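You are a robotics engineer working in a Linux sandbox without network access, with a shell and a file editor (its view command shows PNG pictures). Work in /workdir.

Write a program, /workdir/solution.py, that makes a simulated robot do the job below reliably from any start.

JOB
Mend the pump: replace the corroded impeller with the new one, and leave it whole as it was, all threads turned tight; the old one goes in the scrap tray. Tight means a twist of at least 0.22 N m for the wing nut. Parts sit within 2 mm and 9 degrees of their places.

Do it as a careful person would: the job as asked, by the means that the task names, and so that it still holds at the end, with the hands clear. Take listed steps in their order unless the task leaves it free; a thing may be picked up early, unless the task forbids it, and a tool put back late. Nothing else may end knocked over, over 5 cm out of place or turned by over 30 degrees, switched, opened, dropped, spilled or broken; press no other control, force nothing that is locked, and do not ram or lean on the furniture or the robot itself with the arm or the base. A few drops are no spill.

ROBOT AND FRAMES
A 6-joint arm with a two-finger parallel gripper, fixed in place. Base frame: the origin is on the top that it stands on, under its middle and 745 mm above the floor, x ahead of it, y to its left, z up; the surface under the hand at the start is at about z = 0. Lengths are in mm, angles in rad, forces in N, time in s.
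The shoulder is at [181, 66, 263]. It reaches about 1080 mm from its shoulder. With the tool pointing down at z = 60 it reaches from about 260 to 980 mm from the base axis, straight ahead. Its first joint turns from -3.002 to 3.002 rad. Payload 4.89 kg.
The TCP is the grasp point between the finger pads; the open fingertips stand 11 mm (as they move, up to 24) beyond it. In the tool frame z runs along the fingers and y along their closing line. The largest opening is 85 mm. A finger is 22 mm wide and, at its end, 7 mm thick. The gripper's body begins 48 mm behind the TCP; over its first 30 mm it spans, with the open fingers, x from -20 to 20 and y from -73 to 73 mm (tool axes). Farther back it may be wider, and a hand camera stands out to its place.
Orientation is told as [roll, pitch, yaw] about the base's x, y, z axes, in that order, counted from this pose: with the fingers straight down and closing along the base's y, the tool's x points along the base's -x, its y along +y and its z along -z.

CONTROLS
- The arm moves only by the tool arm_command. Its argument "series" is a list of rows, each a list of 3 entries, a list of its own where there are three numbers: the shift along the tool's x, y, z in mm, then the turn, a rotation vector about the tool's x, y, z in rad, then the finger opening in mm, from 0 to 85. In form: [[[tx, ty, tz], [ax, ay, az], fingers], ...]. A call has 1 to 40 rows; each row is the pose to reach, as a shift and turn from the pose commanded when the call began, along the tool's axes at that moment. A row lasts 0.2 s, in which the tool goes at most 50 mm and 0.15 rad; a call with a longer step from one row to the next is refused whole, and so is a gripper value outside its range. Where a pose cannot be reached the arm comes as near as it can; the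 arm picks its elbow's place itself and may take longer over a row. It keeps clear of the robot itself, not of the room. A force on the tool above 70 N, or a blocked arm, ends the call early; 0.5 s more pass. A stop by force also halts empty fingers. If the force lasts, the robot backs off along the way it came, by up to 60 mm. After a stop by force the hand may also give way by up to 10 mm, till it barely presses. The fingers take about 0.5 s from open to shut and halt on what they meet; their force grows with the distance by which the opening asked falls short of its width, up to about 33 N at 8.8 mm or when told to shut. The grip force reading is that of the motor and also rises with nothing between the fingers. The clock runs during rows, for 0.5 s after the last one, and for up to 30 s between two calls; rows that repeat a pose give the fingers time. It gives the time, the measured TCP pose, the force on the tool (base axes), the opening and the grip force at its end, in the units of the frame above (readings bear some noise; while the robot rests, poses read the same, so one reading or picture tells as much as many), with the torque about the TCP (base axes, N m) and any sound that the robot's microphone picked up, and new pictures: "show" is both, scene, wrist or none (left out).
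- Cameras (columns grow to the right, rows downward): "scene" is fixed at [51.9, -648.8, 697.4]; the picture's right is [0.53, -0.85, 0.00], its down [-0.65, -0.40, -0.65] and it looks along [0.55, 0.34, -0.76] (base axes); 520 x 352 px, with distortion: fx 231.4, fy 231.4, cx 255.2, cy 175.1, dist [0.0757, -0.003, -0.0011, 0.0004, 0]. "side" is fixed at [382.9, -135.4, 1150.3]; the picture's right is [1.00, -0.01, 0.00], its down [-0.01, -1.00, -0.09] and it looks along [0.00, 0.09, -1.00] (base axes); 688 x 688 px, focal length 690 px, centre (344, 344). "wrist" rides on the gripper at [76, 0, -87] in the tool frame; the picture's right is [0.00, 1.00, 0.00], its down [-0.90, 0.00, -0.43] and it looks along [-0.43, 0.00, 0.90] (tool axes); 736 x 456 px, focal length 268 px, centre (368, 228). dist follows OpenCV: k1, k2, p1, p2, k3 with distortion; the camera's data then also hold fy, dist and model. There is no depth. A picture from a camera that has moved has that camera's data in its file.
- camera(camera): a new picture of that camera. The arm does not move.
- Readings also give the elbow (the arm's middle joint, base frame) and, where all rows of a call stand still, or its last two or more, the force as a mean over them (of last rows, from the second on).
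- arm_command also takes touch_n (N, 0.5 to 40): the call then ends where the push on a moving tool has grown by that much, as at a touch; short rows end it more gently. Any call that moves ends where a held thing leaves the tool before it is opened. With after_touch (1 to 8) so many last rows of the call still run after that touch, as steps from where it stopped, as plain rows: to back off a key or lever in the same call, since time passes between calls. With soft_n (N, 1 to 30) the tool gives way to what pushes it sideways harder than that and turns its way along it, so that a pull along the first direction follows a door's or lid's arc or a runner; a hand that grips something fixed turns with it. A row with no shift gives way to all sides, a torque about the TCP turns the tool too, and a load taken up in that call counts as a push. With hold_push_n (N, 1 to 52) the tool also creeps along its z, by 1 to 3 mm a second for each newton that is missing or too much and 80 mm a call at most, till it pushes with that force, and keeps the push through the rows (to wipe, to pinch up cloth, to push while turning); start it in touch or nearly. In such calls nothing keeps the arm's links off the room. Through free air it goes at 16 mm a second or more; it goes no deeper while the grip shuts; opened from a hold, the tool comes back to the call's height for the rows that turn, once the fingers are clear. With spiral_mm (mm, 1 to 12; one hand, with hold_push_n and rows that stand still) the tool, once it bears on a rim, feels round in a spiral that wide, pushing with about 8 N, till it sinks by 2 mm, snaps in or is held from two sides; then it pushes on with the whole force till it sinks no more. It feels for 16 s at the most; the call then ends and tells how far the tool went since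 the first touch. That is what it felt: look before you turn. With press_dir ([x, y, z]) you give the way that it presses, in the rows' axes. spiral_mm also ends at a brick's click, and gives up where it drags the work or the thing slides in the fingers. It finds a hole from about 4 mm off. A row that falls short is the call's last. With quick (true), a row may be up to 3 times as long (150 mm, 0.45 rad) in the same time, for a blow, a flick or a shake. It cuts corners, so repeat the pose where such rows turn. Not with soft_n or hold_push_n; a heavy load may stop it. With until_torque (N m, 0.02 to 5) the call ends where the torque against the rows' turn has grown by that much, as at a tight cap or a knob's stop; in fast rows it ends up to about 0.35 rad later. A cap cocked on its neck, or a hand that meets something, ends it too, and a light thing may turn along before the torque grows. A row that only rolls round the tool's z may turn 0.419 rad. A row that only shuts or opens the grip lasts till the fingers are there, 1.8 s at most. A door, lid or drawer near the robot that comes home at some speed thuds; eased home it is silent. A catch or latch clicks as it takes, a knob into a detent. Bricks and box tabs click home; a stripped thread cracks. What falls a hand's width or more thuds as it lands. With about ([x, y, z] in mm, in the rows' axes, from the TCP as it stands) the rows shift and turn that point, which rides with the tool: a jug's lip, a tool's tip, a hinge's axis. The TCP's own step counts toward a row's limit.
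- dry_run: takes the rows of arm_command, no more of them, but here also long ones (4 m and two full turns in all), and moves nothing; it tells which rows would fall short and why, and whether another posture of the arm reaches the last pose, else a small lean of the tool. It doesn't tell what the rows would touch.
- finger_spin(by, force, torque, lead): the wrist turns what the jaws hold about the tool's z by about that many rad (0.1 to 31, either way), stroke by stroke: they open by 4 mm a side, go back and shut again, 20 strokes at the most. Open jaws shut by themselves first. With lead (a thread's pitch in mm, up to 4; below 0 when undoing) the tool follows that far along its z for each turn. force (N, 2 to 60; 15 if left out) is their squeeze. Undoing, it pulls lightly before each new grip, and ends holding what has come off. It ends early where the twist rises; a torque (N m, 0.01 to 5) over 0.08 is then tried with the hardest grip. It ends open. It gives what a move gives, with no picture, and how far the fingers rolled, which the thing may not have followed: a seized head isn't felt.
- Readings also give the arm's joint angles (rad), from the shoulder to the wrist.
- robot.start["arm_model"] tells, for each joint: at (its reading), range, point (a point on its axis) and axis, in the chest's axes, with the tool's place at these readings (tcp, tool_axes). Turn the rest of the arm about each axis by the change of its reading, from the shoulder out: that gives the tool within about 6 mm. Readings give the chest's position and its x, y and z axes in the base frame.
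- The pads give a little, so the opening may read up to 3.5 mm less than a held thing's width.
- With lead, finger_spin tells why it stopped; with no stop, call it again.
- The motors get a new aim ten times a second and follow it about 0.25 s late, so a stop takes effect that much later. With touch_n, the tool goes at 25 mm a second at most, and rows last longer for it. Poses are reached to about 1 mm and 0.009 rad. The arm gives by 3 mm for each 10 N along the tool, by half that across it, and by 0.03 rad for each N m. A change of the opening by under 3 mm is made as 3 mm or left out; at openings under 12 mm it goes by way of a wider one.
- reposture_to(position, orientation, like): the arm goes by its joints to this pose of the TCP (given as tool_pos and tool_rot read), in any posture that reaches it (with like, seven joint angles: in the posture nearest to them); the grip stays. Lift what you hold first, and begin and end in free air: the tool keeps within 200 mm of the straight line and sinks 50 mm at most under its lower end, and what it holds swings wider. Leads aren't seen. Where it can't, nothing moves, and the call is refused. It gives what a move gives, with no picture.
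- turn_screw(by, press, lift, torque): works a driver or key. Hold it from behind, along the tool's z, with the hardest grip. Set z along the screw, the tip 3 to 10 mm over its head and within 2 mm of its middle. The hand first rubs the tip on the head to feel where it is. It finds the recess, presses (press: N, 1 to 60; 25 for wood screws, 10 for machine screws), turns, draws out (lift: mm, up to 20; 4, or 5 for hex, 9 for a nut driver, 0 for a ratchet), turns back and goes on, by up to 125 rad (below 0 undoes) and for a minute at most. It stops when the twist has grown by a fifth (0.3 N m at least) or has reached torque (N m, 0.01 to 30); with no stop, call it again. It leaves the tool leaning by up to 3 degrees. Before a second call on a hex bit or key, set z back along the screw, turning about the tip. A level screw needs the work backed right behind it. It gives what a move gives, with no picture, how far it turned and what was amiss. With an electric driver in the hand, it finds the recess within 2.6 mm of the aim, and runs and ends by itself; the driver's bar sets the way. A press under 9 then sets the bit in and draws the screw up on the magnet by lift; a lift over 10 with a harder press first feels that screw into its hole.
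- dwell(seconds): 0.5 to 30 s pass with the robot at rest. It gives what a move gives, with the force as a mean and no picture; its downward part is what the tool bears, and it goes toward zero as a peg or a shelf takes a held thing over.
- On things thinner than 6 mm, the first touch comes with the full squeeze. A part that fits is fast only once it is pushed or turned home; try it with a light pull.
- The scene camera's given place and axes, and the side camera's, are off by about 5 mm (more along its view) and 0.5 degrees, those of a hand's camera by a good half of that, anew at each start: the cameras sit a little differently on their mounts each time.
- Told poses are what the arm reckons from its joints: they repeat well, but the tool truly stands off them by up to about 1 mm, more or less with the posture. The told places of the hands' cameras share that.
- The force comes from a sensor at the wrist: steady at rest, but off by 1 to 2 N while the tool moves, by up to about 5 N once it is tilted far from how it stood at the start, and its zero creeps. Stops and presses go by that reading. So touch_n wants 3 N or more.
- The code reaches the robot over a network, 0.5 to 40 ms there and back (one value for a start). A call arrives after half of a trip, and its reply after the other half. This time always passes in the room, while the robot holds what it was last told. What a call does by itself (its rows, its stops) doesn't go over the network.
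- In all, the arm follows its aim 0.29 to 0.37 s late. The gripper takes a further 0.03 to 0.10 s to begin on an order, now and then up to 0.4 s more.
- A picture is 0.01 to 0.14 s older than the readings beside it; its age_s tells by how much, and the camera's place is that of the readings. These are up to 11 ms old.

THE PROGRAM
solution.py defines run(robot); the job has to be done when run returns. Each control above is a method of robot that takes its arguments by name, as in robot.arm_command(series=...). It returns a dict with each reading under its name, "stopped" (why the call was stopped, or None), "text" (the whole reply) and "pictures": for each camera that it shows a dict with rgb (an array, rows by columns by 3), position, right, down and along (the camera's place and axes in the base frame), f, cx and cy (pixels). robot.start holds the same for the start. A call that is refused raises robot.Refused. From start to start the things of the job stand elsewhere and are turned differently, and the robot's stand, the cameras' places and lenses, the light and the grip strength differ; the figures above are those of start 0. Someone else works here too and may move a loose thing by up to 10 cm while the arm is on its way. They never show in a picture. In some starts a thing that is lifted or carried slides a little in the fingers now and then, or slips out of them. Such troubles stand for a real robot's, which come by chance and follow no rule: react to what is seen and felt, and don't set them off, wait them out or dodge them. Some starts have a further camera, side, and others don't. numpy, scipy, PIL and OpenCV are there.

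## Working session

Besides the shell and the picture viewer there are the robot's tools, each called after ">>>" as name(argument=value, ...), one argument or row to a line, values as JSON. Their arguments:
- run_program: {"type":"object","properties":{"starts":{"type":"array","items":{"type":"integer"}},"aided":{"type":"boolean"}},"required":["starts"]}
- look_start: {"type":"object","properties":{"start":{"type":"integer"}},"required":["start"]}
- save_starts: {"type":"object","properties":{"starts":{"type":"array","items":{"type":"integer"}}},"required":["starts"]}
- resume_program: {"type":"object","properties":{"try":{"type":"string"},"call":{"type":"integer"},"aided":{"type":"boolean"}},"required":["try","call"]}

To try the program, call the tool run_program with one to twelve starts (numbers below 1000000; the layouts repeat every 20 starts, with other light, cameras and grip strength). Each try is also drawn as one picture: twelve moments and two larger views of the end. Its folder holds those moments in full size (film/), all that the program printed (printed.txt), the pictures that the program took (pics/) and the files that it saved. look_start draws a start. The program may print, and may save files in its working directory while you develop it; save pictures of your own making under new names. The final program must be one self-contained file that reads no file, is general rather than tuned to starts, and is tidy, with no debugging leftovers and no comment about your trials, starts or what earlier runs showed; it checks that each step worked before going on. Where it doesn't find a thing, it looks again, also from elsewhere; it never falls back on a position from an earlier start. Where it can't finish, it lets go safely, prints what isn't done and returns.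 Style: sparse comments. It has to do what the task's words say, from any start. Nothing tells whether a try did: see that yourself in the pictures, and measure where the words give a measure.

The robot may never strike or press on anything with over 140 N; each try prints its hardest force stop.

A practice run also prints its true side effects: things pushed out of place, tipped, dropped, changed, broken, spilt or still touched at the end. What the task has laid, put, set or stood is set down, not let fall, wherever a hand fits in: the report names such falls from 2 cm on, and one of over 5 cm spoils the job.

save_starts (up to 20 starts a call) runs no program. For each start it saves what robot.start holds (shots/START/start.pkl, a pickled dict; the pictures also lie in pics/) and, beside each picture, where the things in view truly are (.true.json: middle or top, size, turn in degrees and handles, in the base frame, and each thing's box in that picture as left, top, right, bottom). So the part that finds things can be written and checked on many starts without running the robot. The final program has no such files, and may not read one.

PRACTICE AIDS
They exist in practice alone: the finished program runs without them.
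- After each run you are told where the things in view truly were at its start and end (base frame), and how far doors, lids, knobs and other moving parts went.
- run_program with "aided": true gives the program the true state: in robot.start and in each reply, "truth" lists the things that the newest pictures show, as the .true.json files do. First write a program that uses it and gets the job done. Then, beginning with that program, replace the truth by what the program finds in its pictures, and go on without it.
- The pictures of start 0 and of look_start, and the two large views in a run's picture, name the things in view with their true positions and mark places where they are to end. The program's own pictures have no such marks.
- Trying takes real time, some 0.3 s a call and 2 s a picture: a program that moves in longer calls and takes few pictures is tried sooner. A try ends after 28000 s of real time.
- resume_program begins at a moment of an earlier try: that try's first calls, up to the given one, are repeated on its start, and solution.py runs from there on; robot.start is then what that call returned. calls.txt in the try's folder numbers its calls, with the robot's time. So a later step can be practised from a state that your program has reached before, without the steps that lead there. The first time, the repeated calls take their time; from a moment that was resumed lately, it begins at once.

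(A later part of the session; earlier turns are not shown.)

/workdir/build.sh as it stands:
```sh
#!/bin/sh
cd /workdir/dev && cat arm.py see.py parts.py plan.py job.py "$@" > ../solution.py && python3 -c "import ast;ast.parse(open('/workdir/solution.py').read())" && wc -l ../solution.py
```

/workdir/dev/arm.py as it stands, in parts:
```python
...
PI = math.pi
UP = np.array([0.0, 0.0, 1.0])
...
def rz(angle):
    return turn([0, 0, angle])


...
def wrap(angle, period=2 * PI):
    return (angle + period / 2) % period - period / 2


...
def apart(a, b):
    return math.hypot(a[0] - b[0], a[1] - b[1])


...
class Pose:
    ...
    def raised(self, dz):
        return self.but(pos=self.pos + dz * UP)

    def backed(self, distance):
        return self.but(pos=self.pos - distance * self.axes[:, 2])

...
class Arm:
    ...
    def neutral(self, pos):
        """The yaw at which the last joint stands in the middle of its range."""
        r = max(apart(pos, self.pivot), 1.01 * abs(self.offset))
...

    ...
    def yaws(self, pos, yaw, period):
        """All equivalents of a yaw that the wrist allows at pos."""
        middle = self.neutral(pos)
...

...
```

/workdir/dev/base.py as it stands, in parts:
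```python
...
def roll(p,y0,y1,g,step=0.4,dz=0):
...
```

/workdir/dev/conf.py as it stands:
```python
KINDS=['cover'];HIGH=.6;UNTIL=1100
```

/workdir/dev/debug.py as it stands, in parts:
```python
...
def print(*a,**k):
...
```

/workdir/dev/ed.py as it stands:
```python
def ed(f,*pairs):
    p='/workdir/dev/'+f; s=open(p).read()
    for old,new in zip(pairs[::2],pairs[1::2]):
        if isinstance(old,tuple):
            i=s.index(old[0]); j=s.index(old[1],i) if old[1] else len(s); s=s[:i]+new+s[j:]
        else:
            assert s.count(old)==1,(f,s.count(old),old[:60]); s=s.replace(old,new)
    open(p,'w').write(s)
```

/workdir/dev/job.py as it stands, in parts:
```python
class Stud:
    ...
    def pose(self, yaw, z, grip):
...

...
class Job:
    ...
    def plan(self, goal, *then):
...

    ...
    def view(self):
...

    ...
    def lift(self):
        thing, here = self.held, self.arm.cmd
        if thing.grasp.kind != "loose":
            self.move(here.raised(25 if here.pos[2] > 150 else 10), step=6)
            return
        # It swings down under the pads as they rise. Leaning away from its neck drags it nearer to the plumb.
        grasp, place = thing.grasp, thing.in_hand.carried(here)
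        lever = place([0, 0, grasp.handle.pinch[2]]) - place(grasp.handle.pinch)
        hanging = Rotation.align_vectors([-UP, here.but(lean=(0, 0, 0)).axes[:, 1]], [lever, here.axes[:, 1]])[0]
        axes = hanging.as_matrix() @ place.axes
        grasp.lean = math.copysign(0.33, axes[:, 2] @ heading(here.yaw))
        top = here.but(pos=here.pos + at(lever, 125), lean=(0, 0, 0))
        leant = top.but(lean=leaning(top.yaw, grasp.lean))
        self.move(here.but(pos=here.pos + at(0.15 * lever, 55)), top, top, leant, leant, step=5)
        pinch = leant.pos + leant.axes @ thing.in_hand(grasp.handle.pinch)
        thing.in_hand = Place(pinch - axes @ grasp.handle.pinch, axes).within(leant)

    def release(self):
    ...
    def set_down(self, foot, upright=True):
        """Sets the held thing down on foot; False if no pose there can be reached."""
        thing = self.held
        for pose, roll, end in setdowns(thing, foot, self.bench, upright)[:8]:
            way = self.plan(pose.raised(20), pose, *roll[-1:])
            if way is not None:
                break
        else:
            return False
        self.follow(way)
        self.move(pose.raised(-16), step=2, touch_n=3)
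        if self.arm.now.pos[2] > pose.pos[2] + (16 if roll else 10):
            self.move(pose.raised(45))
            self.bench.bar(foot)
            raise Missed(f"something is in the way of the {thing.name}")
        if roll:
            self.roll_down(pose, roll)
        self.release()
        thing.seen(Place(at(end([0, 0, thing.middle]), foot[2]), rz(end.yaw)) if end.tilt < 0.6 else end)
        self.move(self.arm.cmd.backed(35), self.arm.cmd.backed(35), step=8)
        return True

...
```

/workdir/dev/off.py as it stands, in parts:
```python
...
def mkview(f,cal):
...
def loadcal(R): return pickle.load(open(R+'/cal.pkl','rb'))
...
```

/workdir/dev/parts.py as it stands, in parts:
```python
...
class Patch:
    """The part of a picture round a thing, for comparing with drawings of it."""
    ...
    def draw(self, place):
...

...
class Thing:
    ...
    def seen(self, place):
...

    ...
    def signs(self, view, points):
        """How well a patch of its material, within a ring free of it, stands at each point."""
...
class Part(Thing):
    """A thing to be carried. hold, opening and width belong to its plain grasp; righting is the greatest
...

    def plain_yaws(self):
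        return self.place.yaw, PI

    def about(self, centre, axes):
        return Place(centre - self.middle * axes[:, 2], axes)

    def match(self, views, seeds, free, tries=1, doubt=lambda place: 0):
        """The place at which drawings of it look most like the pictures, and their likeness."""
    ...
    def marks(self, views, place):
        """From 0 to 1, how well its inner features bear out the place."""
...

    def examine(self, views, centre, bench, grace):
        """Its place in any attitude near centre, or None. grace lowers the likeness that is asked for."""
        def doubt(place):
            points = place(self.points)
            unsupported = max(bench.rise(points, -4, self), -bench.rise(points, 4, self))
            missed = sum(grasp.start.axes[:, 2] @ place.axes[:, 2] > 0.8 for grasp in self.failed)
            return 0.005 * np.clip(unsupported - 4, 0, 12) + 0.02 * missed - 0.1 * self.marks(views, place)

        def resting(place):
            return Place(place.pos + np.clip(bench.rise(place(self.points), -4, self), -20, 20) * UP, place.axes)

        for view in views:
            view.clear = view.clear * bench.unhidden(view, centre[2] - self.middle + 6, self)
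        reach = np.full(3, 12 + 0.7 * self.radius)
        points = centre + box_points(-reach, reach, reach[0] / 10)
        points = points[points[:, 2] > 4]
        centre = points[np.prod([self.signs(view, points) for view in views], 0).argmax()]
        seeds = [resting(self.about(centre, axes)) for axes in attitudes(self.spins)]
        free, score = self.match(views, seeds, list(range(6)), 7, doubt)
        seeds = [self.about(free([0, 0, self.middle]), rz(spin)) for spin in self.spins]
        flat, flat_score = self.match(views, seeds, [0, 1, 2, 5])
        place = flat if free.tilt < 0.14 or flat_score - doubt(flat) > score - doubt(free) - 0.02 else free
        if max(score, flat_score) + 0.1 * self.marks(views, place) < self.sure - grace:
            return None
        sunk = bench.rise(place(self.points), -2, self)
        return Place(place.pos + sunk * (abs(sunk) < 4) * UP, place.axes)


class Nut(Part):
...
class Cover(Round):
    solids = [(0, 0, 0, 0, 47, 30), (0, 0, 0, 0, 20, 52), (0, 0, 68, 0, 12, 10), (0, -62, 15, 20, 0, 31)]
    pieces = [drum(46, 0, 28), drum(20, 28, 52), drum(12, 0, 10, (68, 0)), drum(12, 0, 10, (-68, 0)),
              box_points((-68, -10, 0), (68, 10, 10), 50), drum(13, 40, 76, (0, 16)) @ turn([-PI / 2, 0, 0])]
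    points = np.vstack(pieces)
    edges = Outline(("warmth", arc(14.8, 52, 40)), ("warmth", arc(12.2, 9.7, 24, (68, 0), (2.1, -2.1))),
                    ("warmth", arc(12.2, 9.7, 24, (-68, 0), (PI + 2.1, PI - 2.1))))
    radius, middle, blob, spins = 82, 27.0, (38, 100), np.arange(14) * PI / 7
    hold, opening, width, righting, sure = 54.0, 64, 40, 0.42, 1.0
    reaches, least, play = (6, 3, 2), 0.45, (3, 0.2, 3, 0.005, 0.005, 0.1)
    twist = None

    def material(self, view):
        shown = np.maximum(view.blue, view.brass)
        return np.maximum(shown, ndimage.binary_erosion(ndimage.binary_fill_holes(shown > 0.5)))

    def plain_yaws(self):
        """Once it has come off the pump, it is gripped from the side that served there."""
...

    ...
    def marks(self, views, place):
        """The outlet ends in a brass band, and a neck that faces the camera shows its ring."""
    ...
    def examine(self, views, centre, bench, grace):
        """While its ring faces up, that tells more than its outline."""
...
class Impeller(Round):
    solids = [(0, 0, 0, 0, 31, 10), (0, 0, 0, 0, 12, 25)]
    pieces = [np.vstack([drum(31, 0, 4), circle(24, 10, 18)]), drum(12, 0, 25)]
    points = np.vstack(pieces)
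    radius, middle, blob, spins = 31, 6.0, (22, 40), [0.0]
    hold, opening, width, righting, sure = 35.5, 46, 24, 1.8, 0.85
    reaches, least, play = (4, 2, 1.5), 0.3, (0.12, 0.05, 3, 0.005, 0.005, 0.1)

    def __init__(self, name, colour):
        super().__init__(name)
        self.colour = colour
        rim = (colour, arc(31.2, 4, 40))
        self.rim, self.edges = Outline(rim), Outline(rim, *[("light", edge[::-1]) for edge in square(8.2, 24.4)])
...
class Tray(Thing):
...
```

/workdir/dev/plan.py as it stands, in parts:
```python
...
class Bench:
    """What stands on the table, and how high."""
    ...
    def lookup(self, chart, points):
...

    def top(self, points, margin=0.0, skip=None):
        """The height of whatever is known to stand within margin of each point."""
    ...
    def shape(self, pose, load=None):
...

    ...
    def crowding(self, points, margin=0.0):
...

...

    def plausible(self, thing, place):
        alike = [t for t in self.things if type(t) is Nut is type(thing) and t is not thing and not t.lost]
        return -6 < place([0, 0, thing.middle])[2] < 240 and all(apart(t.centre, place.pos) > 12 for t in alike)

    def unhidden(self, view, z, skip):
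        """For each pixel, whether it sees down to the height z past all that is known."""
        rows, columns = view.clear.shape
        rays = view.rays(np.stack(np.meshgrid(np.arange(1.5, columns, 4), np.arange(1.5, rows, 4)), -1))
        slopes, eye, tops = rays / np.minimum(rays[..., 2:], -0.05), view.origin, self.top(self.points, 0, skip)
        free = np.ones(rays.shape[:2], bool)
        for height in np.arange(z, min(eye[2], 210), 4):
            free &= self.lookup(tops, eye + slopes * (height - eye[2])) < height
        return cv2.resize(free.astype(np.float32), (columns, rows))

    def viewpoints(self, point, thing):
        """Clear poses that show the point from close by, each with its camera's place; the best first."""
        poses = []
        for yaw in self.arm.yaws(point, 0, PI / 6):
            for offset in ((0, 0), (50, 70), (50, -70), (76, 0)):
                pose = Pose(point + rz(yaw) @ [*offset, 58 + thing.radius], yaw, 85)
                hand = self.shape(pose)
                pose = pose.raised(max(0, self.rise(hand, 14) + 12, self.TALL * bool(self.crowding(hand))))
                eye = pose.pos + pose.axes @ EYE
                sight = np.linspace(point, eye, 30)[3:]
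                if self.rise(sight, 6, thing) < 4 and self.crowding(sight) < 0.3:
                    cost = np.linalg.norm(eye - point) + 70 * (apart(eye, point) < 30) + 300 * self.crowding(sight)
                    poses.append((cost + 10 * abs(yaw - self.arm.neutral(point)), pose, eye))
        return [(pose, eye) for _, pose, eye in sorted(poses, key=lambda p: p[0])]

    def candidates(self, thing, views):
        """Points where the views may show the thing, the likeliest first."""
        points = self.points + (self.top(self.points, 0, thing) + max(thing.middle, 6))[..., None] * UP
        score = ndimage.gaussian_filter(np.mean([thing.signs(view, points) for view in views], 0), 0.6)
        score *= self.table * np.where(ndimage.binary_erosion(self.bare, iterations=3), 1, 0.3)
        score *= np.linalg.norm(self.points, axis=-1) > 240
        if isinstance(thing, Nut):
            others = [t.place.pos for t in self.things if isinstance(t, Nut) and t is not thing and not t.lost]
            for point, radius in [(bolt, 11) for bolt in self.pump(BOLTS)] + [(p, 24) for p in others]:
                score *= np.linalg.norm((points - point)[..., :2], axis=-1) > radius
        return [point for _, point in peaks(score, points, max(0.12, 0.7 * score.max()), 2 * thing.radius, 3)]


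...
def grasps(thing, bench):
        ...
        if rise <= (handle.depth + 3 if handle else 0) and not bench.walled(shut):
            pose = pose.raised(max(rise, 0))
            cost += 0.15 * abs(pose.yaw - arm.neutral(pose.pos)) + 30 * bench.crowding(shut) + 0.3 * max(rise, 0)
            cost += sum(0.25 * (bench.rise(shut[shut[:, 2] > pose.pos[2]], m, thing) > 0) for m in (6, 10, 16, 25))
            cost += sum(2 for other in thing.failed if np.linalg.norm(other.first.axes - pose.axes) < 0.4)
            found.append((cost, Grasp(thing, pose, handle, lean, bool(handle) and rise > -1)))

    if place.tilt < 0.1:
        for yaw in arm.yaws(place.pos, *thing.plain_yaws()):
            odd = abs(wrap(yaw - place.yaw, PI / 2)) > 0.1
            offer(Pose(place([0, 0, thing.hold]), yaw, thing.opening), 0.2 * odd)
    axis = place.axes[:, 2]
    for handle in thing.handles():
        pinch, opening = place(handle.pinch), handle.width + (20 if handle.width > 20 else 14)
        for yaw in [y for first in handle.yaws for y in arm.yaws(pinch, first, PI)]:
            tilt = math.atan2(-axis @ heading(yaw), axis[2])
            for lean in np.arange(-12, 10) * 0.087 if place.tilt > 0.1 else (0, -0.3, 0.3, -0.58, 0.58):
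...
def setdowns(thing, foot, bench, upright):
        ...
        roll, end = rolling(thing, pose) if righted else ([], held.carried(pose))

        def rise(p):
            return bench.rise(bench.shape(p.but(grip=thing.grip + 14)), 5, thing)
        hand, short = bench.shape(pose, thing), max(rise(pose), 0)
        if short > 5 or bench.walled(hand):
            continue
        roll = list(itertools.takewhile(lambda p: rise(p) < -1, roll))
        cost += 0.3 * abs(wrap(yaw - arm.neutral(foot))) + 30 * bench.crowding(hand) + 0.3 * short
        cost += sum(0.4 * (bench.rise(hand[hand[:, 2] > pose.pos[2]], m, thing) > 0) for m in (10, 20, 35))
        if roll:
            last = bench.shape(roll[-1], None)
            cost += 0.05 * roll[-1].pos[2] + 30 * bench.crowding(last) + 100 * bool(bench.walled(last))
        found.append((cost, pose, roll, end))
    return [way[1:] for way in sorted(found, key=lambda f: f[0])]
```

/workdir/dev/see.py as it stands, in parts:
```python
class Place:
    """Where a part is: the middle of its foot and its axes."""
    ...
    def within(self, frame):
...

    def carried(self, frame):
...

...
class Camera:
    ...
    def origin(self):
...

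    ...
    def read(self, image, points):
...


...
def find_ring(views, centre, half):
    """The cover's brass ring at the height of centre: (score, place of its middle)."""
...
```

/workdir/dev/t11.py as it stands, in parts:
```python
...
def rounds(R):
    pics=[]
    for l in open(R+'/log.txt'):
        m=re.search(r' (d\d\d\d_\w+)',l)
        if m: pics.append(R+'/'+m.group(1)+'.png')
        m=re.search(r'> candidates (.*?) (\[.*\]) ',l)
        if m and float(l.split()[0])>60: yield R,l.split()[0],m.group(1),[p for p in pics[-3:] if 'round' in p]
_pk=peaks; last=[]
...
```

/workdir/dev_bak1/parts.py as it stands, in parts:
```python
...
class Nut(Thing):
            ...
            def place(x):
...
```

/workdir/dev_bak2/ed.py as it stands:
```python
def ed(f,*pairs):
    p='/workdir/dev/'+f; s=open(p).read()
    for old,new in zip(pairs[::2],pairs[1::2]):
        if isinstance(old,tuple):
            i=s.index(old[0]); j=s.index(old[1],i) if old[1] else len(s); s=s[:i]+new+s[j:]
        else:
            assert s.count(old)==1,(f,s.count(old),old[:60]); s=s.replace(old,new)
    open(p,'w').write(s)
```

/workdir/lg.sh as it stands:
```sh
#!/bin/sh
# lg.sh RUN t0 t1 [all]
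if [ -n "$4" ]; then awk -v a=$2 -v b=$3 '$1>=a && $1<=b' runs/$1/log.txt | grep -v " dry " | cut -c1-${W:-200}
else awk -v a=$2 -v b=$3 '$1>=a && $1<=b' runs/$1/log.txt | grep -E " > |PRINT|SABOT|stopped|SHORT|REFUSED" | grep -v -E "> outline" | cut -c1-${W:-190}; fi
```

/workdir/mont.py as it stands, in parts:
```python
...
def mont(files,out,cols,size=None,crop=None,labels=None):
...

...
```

```bash
cd /workdir; ./lg.sh 029_start7 650 722 | head -24; echo; ./lg.sh 029_start1 860 930 | head -20; echo; ./lg.sh 029_start13 735 800 | head -20; cd dev; OMP_NUM_THREADS=1 python3 t9.py cover '029_start11' '029_start14' '029_start16' '029_start12' '029_start0' 2>&1 | cut -c1-200 | grep "BAD"
```

```text
 653.7 #227   > match [433.0, -549.7, 44.7] y46.5 t125 0.95 13.1s
 653.7 #227   > match [426.0, -545.7, 24.0] y-108.2 t0 0.73 0.6s
 653.7 #227   > examine cover [433.0, -549.7, 44.7] y46.5 t125 TRUE [405.0, -538.0, 43.0] y71.0 t125 16.4s
 653.7 #227   > examine cover [433.0, -549.7, 44.7] y46.5 t125 TRUE [405.0, -538.0, 43.0] y71.0 t125 17.4s
 678.1 #229   > match [434.0, -548.8, 44.7] y47.3 t125 0.88 0.1s
 678.1 #229   > refit cover [434.0, -548.8, 44.7] y47.3 t125 TRUE [405.0, -538.0, 43.0] y71.0 t125 0.1s
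 683.4 #231   > grasp cover LOOSE  w 26 yaw -0.32 lean [ 0.21 -0.07  0.  ]
 686.1 #233   > hold cover in hand [-49.7  -0.   52.4] 0.0s
 693.6 #234   > spots cover [[510.0, -649.0, 0.0], [466.0, -637.0, 0.0], [406.0, -581.0, 0.0]] 0.4s
 702.8 #243 park/set_down 18 {'touch_n': 3} [507.7, -590.4, 119.2] [0.0, 0.33, -1.52] w 28.5 F [0.4, -0.9, -1.6] Tz 0.07 stopped in row 13: the force on the tool changed by as much as was as
 721.7 #367 PRINT Trying again: the cover lies out of reach
 721.7 #529 PRINT FAIL 4 the cover wasn't found
 721.7 #529 PRINT FAIL cover 4 the cover wasn't found
 721.7 #529 PRINT END cover 4

 869.6 #335   > examine cover [493.3, -399.8, 3.9] y130.8 t0 TRUE [492.7, -397.8, 30.0] y131.0 t3 1.3s
 878.0 #337   > refit cover [493.3, -400.1, 3.9] y130.6 t0 TRUE [492.7, -397.8, 30.0] y131.0 t3 0.2s
 882.6 #339   > grasp cover FIRM  w 40 yaw -1.05 lean [0. 0. 0.]
 885.1 #341   > hold cover in hand [-0.  -0.  57.2] 0.0s
 886.1 #342   > spots cover [[498.0, -492.0, 0.0], [530.0, -524.0, 0.0], [570.0, -548.0, 0.0]] 0.4s
 889.6 #345 park/set_down 19 {'touch_n': 3} [498.1, -492.6, 57.6] [0.0, -0.0, -1.05] w 39.2 F [-1.1, 0.0, -2.4] Tz -0.01 stopped in row 13: the force on the tool changed by as much as was as
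 901.0 #349   > refit cover [497.3, -492.1, 0.0] y131.8 t0 TRUE [497.9, -492.0, 26.0] y132.0 t0 0.1s
 905.6 #351   > grasp cover FIRM  w 40 yaw -1.02 lean [0. 0. 0.]
 908.3 #353   > hold cover in hand [-0.5  0.  56.4] 0.0s
 909.3 #354   > spots cover [[498.0, -492.0, 0.0], [530.0, -524.0, 0.0], [562.0, -556.0, 0.0]] 0.4s
 912.1 #357 park/set_down 18 {'touch_n': 3} [497.9, -491.9, 56.9] [0.0, 0.0, -1.05] w 39.2 F [-0.7, -0.2, -3.7] Tz 0.0 stopped in row 12: the force on the tool changed by as much as was ask 
 923.4 #361   > refit cover [498.2, -491.7, 0.0] y130.8 t0 TRUE [498.7, -491.8, 26.0] y131.0 t0 0.1s
 928.0 #363   > grasp cover FIRM  w 40 yaw -1.04 lean [0. 0. 0.]

 735.8 #265 SABOTAGE cover at [ 211. -501.  236.] 13 15
 761.5 #277   > candidates cover [[203.0, -489.0, 189.0]] 0.4s
 774.8 #283   > match [213.6, -500.1, 148.1] y-85.1 t159 0.93 9.6s
 774.8 #283   > match [209.7, -501.3, 120.7] y177.4 t0 0.83 0.3s
 774.8 #283   > examine cover None TRUE [-30.4, -804.4, 26.0] y-14.0 t0 12.3s
 774.8 #283   > examine cover None TRUE [-30.4, -804.4, 26.0] y-14.0 t0 13.5s
029_start12 894.0 cover n3 BAD true [ 448. -142.   39.] t13 err 9.0 tilt 0 | s0.26 m0.97/t20/k1.00 m0.96/t0/k1.00 15s
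```

```bash
cd /workdir; awk '$1>=693 && $1<=722' runs/029_start7/log.txt | cut -c1-230 | awk '!/ dry /||++n<14'; ./lg.sh 029_start11 1021 1100 | head -12; ./lg.sh 029_start14 1086 1150 | head -8;  grep -h "> match" runs/029_*/log.txt | grep -E " t(12[0-9]|13[0-9]|17[0-9]|180) " | awk '$NF+0>3{print $(NF-2),$(NF-1)}' | sort | uniq -c | sort -k3 | head -50 | column -c 200
```

```text
 693.6 #234   > spots cover [[510.0, -649.0, 0.0], [466.0, -637.0, 0.0], [406.0, -581.0, 0.0]] 0.4s
 693.6 #235    dry park/set_down row 11 (row 11: joint 3 at its end (1 is at the shoulder); short by 11.0 mm and 0.0 rad; n
 693.6 #236    dry park/set_down row 14 (row 14: joint 3 at its end (1 is at the shoulder); short by 11.0 mm and 0.0 rad; n
 693.6 #237    dry park/set_down row 15 (row 15: joint 3 at its end (1 is at the shoulder); short by 11.0 mm and 0.0 rad; n
 693.6 #238    dry park/set_down row 16 (row 16: joint 3 at its end (1 is at the shoulder); short by 11.0 mm and 0.0 rad; n
 693.6 #239    dry park/set_down row 15 (row 15: joint 3 at its end (1 is at the shoulder); short by 11.0 mm and 0.0 rad; n
 693.6 #240    dry park/set_down row 17 (row 17: joint 3 at its end (1 is at the shoulder); short by 11.0 mm and 0.0 rad; n
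 693.6 #242 park/set_down 26  [507.9, -590.2, 138.8] [0.0, 0.33, -1.52] w 28.5 F [-0.1, -0.6, -4.0] Tz 0.03    
 702.8 #243 park/set_down 18 {'touch_n': 3} [507.7, -590.4, 119.2] [0.0, 0.33, -1.52] w 28.5 F [0.4, -0.9, -1.6] Tz 0.07 stopped in row 13: the force on the tool changed by as much as was ask   
 705.8 #244 set_down/roll_down 24 {'hold_push_n': 12} [510.6, -665.7, 83.4] [-0.01, 0.34, -1.53] w 26.2 F [-1.1, -1.9, 2.8] Tz 0.14    
 711.3 #245 set_down/roll_down 26 {'touch_n': 20} [514.0, -714.2, 27.7] [-0.01, 0.33, -1.53] w 26.9 F [1.3, -1.9, 3.0] Tz 0.11    
 717.2 #246 set_down/release 3  [513.6, -713.9, 27.3] [-0.02, 0.33, -1.53] w 46.4 F [-0.29, -0.78, 0.18] Tz 0.02    
 719.6 #247 park/set_down 6  [513.6, -724.5, 57.6] [0.01, 0.32, -1.53] w 46.4 F [-0.3, -0.7, -0.3] Tz -0.01    
 721.7 #248    dry fetch/take row 1 (row 1: joint 3 at its end (1 is at the shoulder); short by 10.0 mm and 0.0 rad; ano
 721.7 #249    dry fetch/take row 1 (row 1: joint 3 at its end (1 is at the shoulder); short by 10.0 mm and 0.0 rad; ano
 721.7 #250    dry fetch/take row 1 (row 1: joint 3 at its end (1 is at the shoulder); short by 10.0 mm and 0.0 rad; ano
 721.7 #251    dry fetch/take row 1 (row 1: joint 3 at its end (1 is at the shoulder); short by 10.0 mm and 0.0 rad; ano
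 721.7 #252    dry fetch/take row 1 (row 1: joint 3 at its end (1 is at the shoulder); short by 10.0 mm and 0.0 rad; ano
 721.7 #253    dry fetch/take row 1, 5, 6, 7 (row 1: joint 3 at its end (1 is at the shoulder); short by 10.0 mm and 0.0
 721.7 #254    dry fetch/take row 1 (row 1: joint 3 at its end (1 is at the shoulder); short by 10.0 mm and 0.0 rad; ano
 721.7 #367 PRINT Trying again: the cover lies out of reach
 721.7 #529 PRINT FAIL 4 the cover wasn't found
 721.7 #529 PRINT FAIL cover 4 the cover wasn't found
 721.7 #529 PRINT END cover 4
 721.7 #530 _loop/withdraw 3  [513.7, -724.5, 57.6] [0.01, 0.32, -1.53] w 64.3 F [-0.37, -0.74, -0.11] Tz -0.01    
1021.7 #380 SABOTAGE cover at [ 532. -136.  164.] 5 13
1045.6 #392   > candidates cover [[573.0, -83.0, 27.0]] 0.4s
1058.7 #398   > match [573.2, -86.1, 51.7] y64.5 t173 0.86 13.4s
1058.7 #398   > match [572.1, -85.3, 26.6] y-129.1 t0 0.87 0.5s
1058.7 #398   > examine cover None TRUE [581.0, -74.0, 26.0] y-40.0 t180 16.4s
1058.7 #398   > examine cover None TRUE [581.0, -74.0, 26.0] y-40.0 t180 17.3s
1088.5 #404   > candidates cover [[573.0, -83.0, 27.0]] 0.4s
1086.7 #420 SABOTAGE cover at [ 380. -259.  240.] 4 27
1110.0 #432   > candidates cover [[342.0, -200.0, 179.0], [290.0, -108.0, 43.0]] 0.4s
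1123.2 #438   > match [329.0, -166.0, 146.6] y-61.4 t155 0.89 10.5s
1123.2 #438   > match [327.6, -167.4, 123.2] y-44.6 t0 0.84 0.4s
1123.2 #438   > examine cover None TRUE [318.0, -486.0, 43.0] y18.0 t125 13.1s
1123.2 #438   > examine cover None TRUE [318.0, -486.0, 43.0] y18.0 t125 14.1s
1144.7 #442   > match [348.8, -107.9, 8.8] y-67.9 t77 0.25 8.6s
1144.7 #442   > match [328.7, -129.2, -1.2] y-163.2 t0 0.24 0.3sbash: column: command not found
```

```bash
cd /workdir/dev; cat > t13.py <<'E'
# replay examine from ex*.pkl: python3 t13.py name-filter glob...   (SHOW=1 draws)
exec(open('/workdir/dev/off.py').read())
import re,multiprocessing as mp
TN={'cover':'pump cover','scrap tray':'scrap tray inside'}
def mk(name):
    return Nut(name) if 'nut' in name else Cover(name) if name=='cover' else Tray(name) if 'tray' in name else Impeller(name,'green' if 'corr' in name else 'brass')
def load(f):
    R=os.path.dirname(f); e=pickle.load(open(f,'rb')); cal=loadcal(R)
    vs=[mkview(glob.glob(R+'/'+t+'_*.png')[0],cal) for t in e['tags']]
    ths=[]
    for n,p in e['things']:
        x=mk(n); ths.append(x)
        if p is not None: x.seen(Place(*p))
    th=[x for x in ths if x.name==e['name']][0]
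    return R,e,vs,th,Bench(Place(cal['c'],rz(cal['yaw'])),ths,None)
def truth(e,vs):
    nm=TN.get(e['name'],'wing nut' if 'nut' in e['name'] else e['name'])
    mine=[o for v in vs for o in json.loads(v.picture['truth']) if o['name']==nm]
    o=min(mine,key=lambda o:apart(o.get('centre',o.get('top')),e['point'])) if mine else None
    return nm,(o if o is not None and apart(o.get('centre',o.get('top')),e['point'])<45 else None)
LOG=[]
_m=Part.match
def m2(s,vs,*a,**k):
    r=_m(s,vs,*a,**k); LOG.append('m%.2f/t%.0f/k%.2f'%(r[1],math.degrees(r[0].tilt),s.marks(vs,r[0])))
    if os.environ.get('SHOW') and len(a)>2:
        ps=[Patch(s,v,r[0]([0,0,s.middle])) for v in vs]
        mont([cv2.resize(v.picture['rgb'],(560,347)) for v in vs]+[cv2.resize((np.dstack([q.shown,q.draw(r[0]),q.clear*.4])*255).astype(np.uint8),(347,347)) for q in ps],'/workdir/v/a.png',len(vs))
    return r
Part.match=m2
_fp=fit_place
def fit_place(*a):
    r=_fp(*a); LOG.append('s%.2f'%r[1]); return r
def one(f):
    R,e,vs,th,b=load(f); nm,o=truth(e,vs); LOG.clear()
    t0=time.time(); r=th.examine(vs,e['point'],b,0); dt=time.time()-t0
    if r is not None and not b.plausible(th,r): r=None
    s='%s/%s %.0f %s n%d '%(os.path.basename(R),f[-9:-4],e['t'],th.name[:8],len(vs))
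    if o:
        q=np.array(o.get('centre',o.get('top')),float); h={'wing nut':11,'pump cover':26,'scrap tray inside':4}.get(nm,12.5)
        err=99 if r is None else np.linalg.norm(r([0,-15 if nm=='pump cover' else 0,h])-q); te=99 if r is None else abs(math.degrees(r.tilt)-(o.get('tilt') or 0))
        s+='%s true %s t%s err %.1f tilt %s'%('ok ' if err<3.5 and te<9 else 'BAD',q,o.get('tilt'),err,None if r is None else round(math.degrees(r.tilt)))
    else: s+='%s false cand'%('ok ' if r is None else 'BAD')
    return s+' | '+' '.join(LOG)+' %.0fs'%dt
if __name__=='__main__':
    if sys.argv[1].endswith('.pkl'): print(one('/workdir/runs/'+sys.argv[1])); sys.exit()
    keep=[];seen=collections.Counter()
    for g in sys.argv[2:]:
        for f in sorted(glob.glob('/workdir/runs/'+g+'/ex*.pkl')):
            e=pickle.load(open(f,'rb'))
            if sys.argv[1] not in e['name']: continue
            k=(os.path.dirname(f),e['name'],tuple(np.round(e['point'][:2]/40))); seen[k]+=1
            if seen[k]<=int(os.environ.get('N',1)): keep.append(f)
    with mp.Pool(2) as p:
        for s in p.imap(one,keep): print(s,flush=True)
E
python3 -c "
import pickle,glob
for f in sorted(glob.glob('/workdir/runs/029_start11/ex*.pkl'))[7:11]:
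    e=pickle.load(open(f,'rb')); print(f,e['t'],e['point'])"; SHOW=1 python3 t13.py 029_start11/ex009.pkl
```

```text
/workdir/runs/029_start11/ex008.pkl 1001.7 [440.80451921 -74.96345298  27.        ]
/workdir/runs/029_start11/ex009.pkl 1058.7 [572.80451921 -82.96345298  27.        ]
/workdir/runs/029_start11/ex010.pkl 1102.5 [572.80451921 -82.96345298  27.        ]
/workdir/runs/029_start11/ex011.pkl 1149.4 [580.80451921 -74.96345298  27.        ]
029_start11/ex009 1059 cover n3 BAD true [581. -74.  26.] t180 err 99.0 tilt None | s0.32 m0.86/t173/k0.00 m0.87/t0/k-0.78 18s
```

View /workdir/v/a.png

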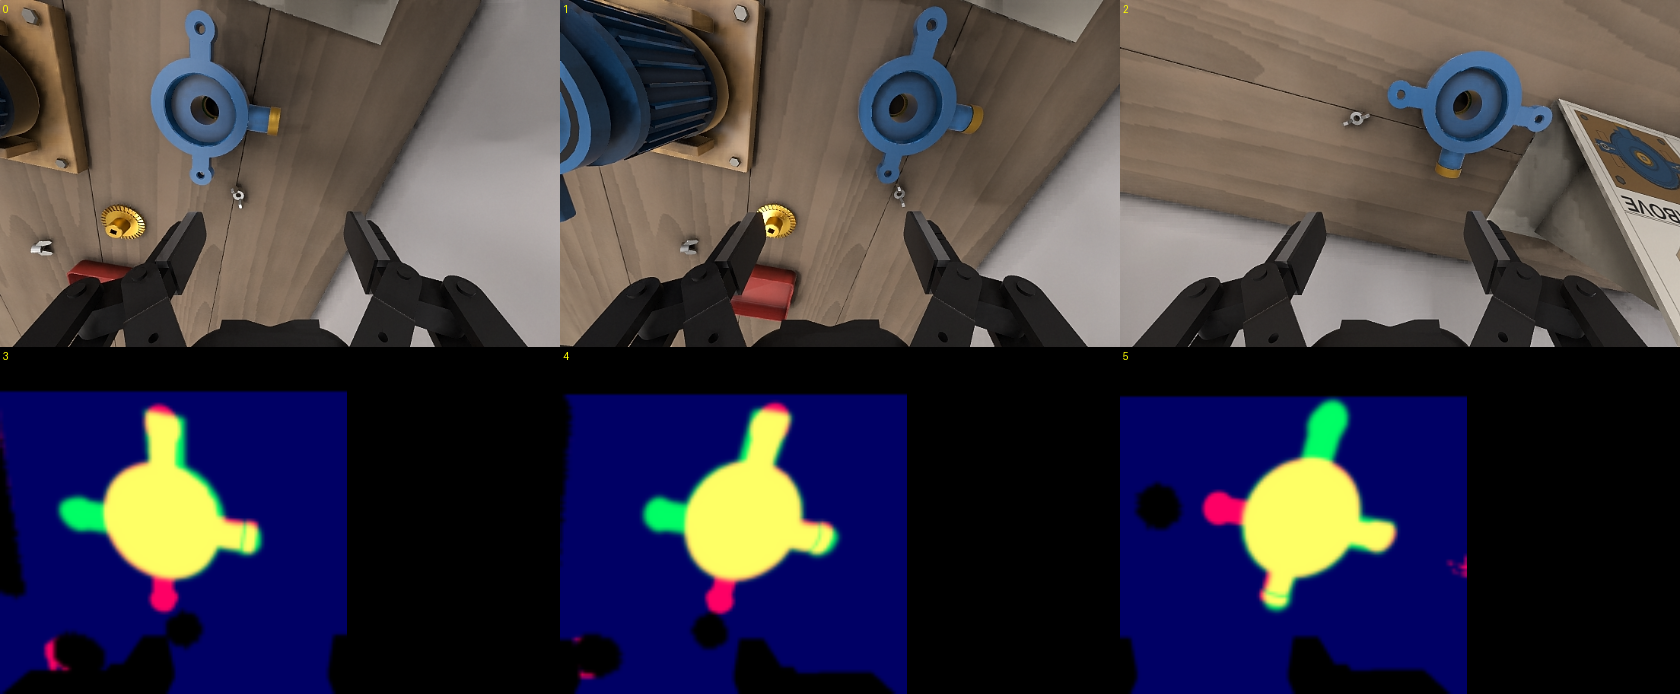

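```bash
cd /workdir/dev; python3 - <<'E'
from ed import ed
ed('parts.py',
'''        free, score = self.match(views, seeds, list(range(6)), 7, doubt)
        seeds = [self.about(free([0, 0, self.middle]), rz(spin)) for spin in self.spins]
        flat, flat_score = self.match(views, seeds, [0, 1, 2, 5])
''','''        free, _ = self.match(views, seeds, list(range(6)), 7, doubt)
        centre, spins = free([0, 0, self.middle]), np.r_[self.spins, self.spins[1:] - np.diff(self.spins) / 2]
        free, score = self.match(views, [self.about(centre, free.axes @ rz(s)) for s in spins], list(range(6)), 2, doubt)
        flat, flat_score = self.match(views, [self.about(centre, rz(s)) for s in spins], [0, 1, 2, 5])
''',
'''31, 6.0, (22, 40), [0.0]''','''31, 6.0, (22, 40), np.zeros(1)''',
'''54.0, 64, 40, 0.42, 1.0''','''54.0, 64, 40, 0.42, 0.98''')
ed('plan.py',
'''    def plausible(self, thing, place):
''','''    def plausible(self, thing, place):
        if isinstance(thing, Cover) and place.pos[2] > 100 and place.tilt > 1.2:
            return False
''',
'''        score = ndimage.gaussian_filter(np.mean([thing.signs(view, points) for view in views], 0), 0.6)
''','''        tops = self.top(self.points, 0, thing)
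        shown = np.array([view.read(view.clear, points) * self.in_sight(view.origin, points, tops) for view in views])
        score = (shown * [thing.signs(view, points) for view in views]).sum(0) / np.maximum(shown.sum(0), 1.5)
        score = ndimage.gaussian_filter(score, 0.6)
''',
'max(0.12, 0.7 * score.max())','max(0.12, 0.6 * score.max())',
('    def unhidden(self, view, z, skip):','    def viewpoints('),
'''    def in_sight(self, eye, points, tops):
        """Whether the eye sees each point past all that stands in the chart of tops."""
        free = np.ones(points.shape[:-1], bool)
        for height in np.arange(points[..., 2].min(), min(eye[2], 210), 4):
            along = ((height - points[..., 2:]) / (eye[2] - points[..., 2:])).clip(0, 1)
            passing = points + along * (eye - points)
            free &= self.lookup(tops, passing) < passing[..., 2]
        return free

    def unhidden(self, view, z, skip):
        """For each pixel, whether it sees down to the height z."""
        rows, columns = view.clear.shape
        rays = view.rays(np.stack(np.meshgrid(np.arange(1.5, columns, 4), np.arange(1.5, rows, 4)), -1))
        points = view.origin + rays / np.minimum(rays[..., 2:], -0.05) * (z - view.origin[2])
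        free = self.in_sight(view.origin, points, self.top(self.points, 0, skip))
        return cv2.resize(free.astype(np.float32), (columns, rows))

''',
'''        points = self.points + (self.top(self.points, 0, thing) + max(thing.middle, 6))[..., None] * UP
        tops = self.top(self.points, 0, thing)
''','''        tops = self.top(self.points, 0, thing)
        points = self.points + (tops + max(thing.middle, 6))[..., None] * UP
''')
E
sed -i "s/^        if m and float(l.split()\[0\])>60: yield/        if m and float(l.split()[0])>60: yield/" t11.py; OMP_NUM_THREADS=1 python3 t11.py '029_*' '028_*' 2>&1 | cut -c1-200 | tail -30; python3 t13.py 029_start11/ex009.pkl
```

```text
    029_start11 1427.0 cover z26 t180 true 0.00 false [(0.89, [449, -307, 179])]
    029_start13 761.5 cover z26 t0 true 0.67 false [(0.65, [203, -489, 190])]
    029_start13 800.6 cover z26 t0 true 0.65 false [(0.65, [203, -489, 190])]
    029_start14 445.1 cover z26 t0 true 0.87 false [(0.9, [342, -200, 179])]
    029_start14 1110.0 cover z43 t125 true 0.59 false [(0.62, [318, -180, 190])]
    029_start14 1169.9 cover z43 t125 true 0.58 false [(0.62, [318, -180, 190])]
    029_start14 1233.1 cover z43 t125 true 0.45 false [(0.66, [314, -164, 190])]
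    029_start14 1273.0 cover z43 t125 true 0.60 false [(0.65, [362, -172, 179])]
    029_start16 928.1 cover z41 t126 true 0.80 false [(0.8, [146, -466, 190])]
    029_start16 1067.3 cover z41 t126 true 0.61 false [(0.67, [166, -438, 190])]
    029_start16 1101.4 cover z41 t126 true 0.00 false [(0.37, [214, -446, 179])]
    029_start16 1167.2 cover z41 t126 true 0.54 false [(0.62, [190, -414, 179])]
    029_start16 1267.0 cover z41 t126 true 0.44 false [(0.41, [254, 2, 27])]
    029_start19 912.6 cover z26 t0 true 0.91 false [(0.91, [382, -236, 179])]
    029_start19 1036.5 cover z41 t16 true 0.92 false [(0.9, [378, -236, 179])]
    /029_start3 956.7 cover z-699 t0 true 0.00 false [(0.73, [267, -322, 190])]
    /029_start3 1067.5 cover z-699 t0 true 0.00 false [(0.67, [259, -322, 190])]
    /029_start3 1169.3 cover z-699 t0 true 0.00 false [(0.39, [307, -310, 179])]
    /029_start3 1257.1 cover z-699 t0 true 0.00 false [(0.67, [263, -262, 179])]
    /029_start3 1365.2 cover z-699 t0 true 0.00 false [(0.65, [247, -354, 179])]
    /029_start3 1435.3 cover z-699 t0 true 0.00 false [(0.91, [271, -342, 179])]
    /029_start4 560.3 cover z43 t125 true 0.79 false [(0.9, [316, -302, 179])]
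    /029_start7 512.1 cover z55 t67 true 0.63 false [(0.82, [358, -361, 190])]
    /029_start7 640.0 cover z43 t125 true 0.83 false [(0.89, [374, -381, 179])]
    /029_start8 442.8 cover z26 t0 true 0.94 false [(0.93, [255, -275, 179])]
    028_start14 822.6 cover z27 t139 true 0.90 false [(0.88, [342, -212, 179])]
    /028_start8 327.8 cover z41 t126 true 0.89 false [(0.86, [275, -219, 190])]
new imp 12 true [0.23 0.27 0.28 0.29 0.3  0.32 0.33 0.8  0.86 0.87 0.95 0.99] 0.325 false [0.22 0.22 0.19 0.   0.   0.   0.   0.  ]
    028_start15 437.3 new impel z21 t18 true 0.23 false [(0.19, [387, -548, 37])]
corroded 13 true [0.89 0.94 0.95 0.95 0.95 0.96 0.96 0.96 0.97 0.97 0.99 0.99] 0.96 false [0.7  0.63 0.   0.   0.   0.   0.   0.  ]
029_start11/ex009 1059 cover n3 ok  true [581. -74.  26.] t180 err 0.7 tilt 179 | s0.32 m0.86/t173/k0.00 m0.99/t179/k1.00 m0.95/t0/k0.22 17s
```

```bash
cd /workdir/dev; python3 - <<'E'
from ed import ed
ed('plan.py',
'''        if isinstance(thing, Nut):
            others''','''        if isinstance(thing, Cover) and max(find_ring(views, self.pump([0, 0, z]), 70)[0] for z in range(196, 240, 6)) < 0.1:
            score *= tops < 100
        if isinstance(thing, Nut):
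            others''',
'''        for yaw in arm.yaws(place.pos, *thing.plain_yaws()):''','''        for yaw in arm.yaws(place.pos, *thing.plain_yaws(place)):''',
'''        cost += 0.3 * abs(wrap(yaw - arm.neutral(foot))) + 30 * bench.crowding(hand) + 0.3 * short
''','''        cost += 0.3 * abs(wrap(yaw - arm.neutral(foot))) + 30 * bench.crowding(hand) + 0.3 * short
        plain, period = thing.plain_yaws(end)
        cost += 1.5 * max(0, abs(wrap(plain - arm.neutral(foot), period)) - 2)
''')
ed('parts.py',
'''    def plain_yaws(self):
        return self.place.yaw, PI
''','''    def plain_yaws(self, place):
        return place.yaw, PI
''',
'''    def plain_yaws(self):
        """Once it has come off the pump, it is gripped from the side that served there."""
        return (self.place.yaw, PI) if self.twist is None else (self.place.yaw + self.twist, 2 * PI)
''','''    def plain_yaws(self, place):
        """Once it has come off the pump, it is gripped from the side that served there."""
        return (place.yaw, PI) if self.twist is None else (place.yaw + self.twist, 2 * PI)
''',
'''    def plain_yaws(self):
        return self.place.yaw, PI / 8
''','''    def plain_yaws(self, place):
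        return place.yaw, PI / 8
''')
ed('job.py',
'''            way = self.plan(pose.raised(20), pose, *roll[-1:])
''','''            way = self.plan(pose.raised(20), pose, *roll[-1:], [pose, *roll][-1].backed(35).raised(90))
''',
'''        pinch = leant.pos + leant.axes @ thing.in_hand(grasp.handle.pinch)
        thing.in_hand = Place(pinch - axes @ grasp.handle.pinch, axes).within(leant)
''','''        pinch = thing.in_hand.carried(self.arm.cmd)(grasp.handle.pinch)
        thing.in_hand = Place(pinch - axes @ grasp.handle.pinch, axes).within(self.arm.cmd)
''')
E
OMP_NUM_THREADS=1 python3 t11.py '029_*' '028_*' 2>&1 | cut -c1-200 | tail -30; echo "KINDS=['nut'];HIGH=.5;UNTIL=950" > conf.py; cd ..; ./build.sh debug.py loop.py conf.py
```

```text
first win 17 true [0.59 0.66 0.67 0.71 0.73 0.74 0.75 0.75 0.75 0.76 0.78 0.79] 0.75 false [0.57 0.49 0.49 0.48 0.46 0.45 0.   0.  ]
second wi 13 true [0.67 0.69 0.71 0.73 0.73 0.74 0.76 0.77 0.77 0.78 0.81 0.81] 0.76 false [0.5  0.41 0.   0.   0.   0.   0.   0.  ]
cover 122 true [0.   0.   0.   0.   0.   0.   0.   0.   0.44 0.45 0.45 0.52] 0.975 false [0.57 0.56 0.47 0.47 0.46 0.46 0.42 0.41]
    029_start11 1326.2 cover z26 t180 true 0.45 false [(0.46, [217, 253, 27])]
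    029_start11 1384.9 cover z26 t180 true 0.00 false [(0.34, [593, -335, 27])]
    029_start16 1101.4 cover z41 t126 true 0.00 false [(0.24, [198, -646, 27])]
    029_start16 1267.0 cover z41 t126 true 0.44 false [(0.41, [254, 2, 27])]
    /029_start3 956.7 cover z-699 t0 true 0.00 false [(0.32, [419, -374, 38])]
    /029_start3 1067.5 cover z-699 t0 true 0.00 false [(0.29, [331, 22, 27])]
    /029_start3 1169.3 cover z-699 t0 true 0.00 false [(0.37, [319, 34, 27])]
    /029_start3 1257.1 cover z-699 t0 true 0.00 false [(0.4, [323, 26, 27])]
    /029_start3 1365.2 cover z-699 t0 true 0.00 false [(0.25, [279, -138, 27])]
    /029_start3 1435.3 cover z-699 t0 true 0.00 false [(0.46, [279, -358, 73])]
new imp 12 true [0.23 0.27 0.28 0.29 0.3  0.32 0.33 0.8  0.86 0.87 0.95 0.99] 0.325 false [0.22 0.22 0.19 0.   0.   0.   0.   0.  ]
    028_start15 437.3 new impel z21 t18 true 0.23 false [(0.19, [387, -548, 37])]
corroded 13 true [0.89 0.94 0.95 0.95 0.95 0.96 0.96 0.96 0.97 0.97 0.99 0.99] 0.96 false [0.7  0.63 0.   0.   0.   0.   0.   0.  ]
1883 ../solution.py
```

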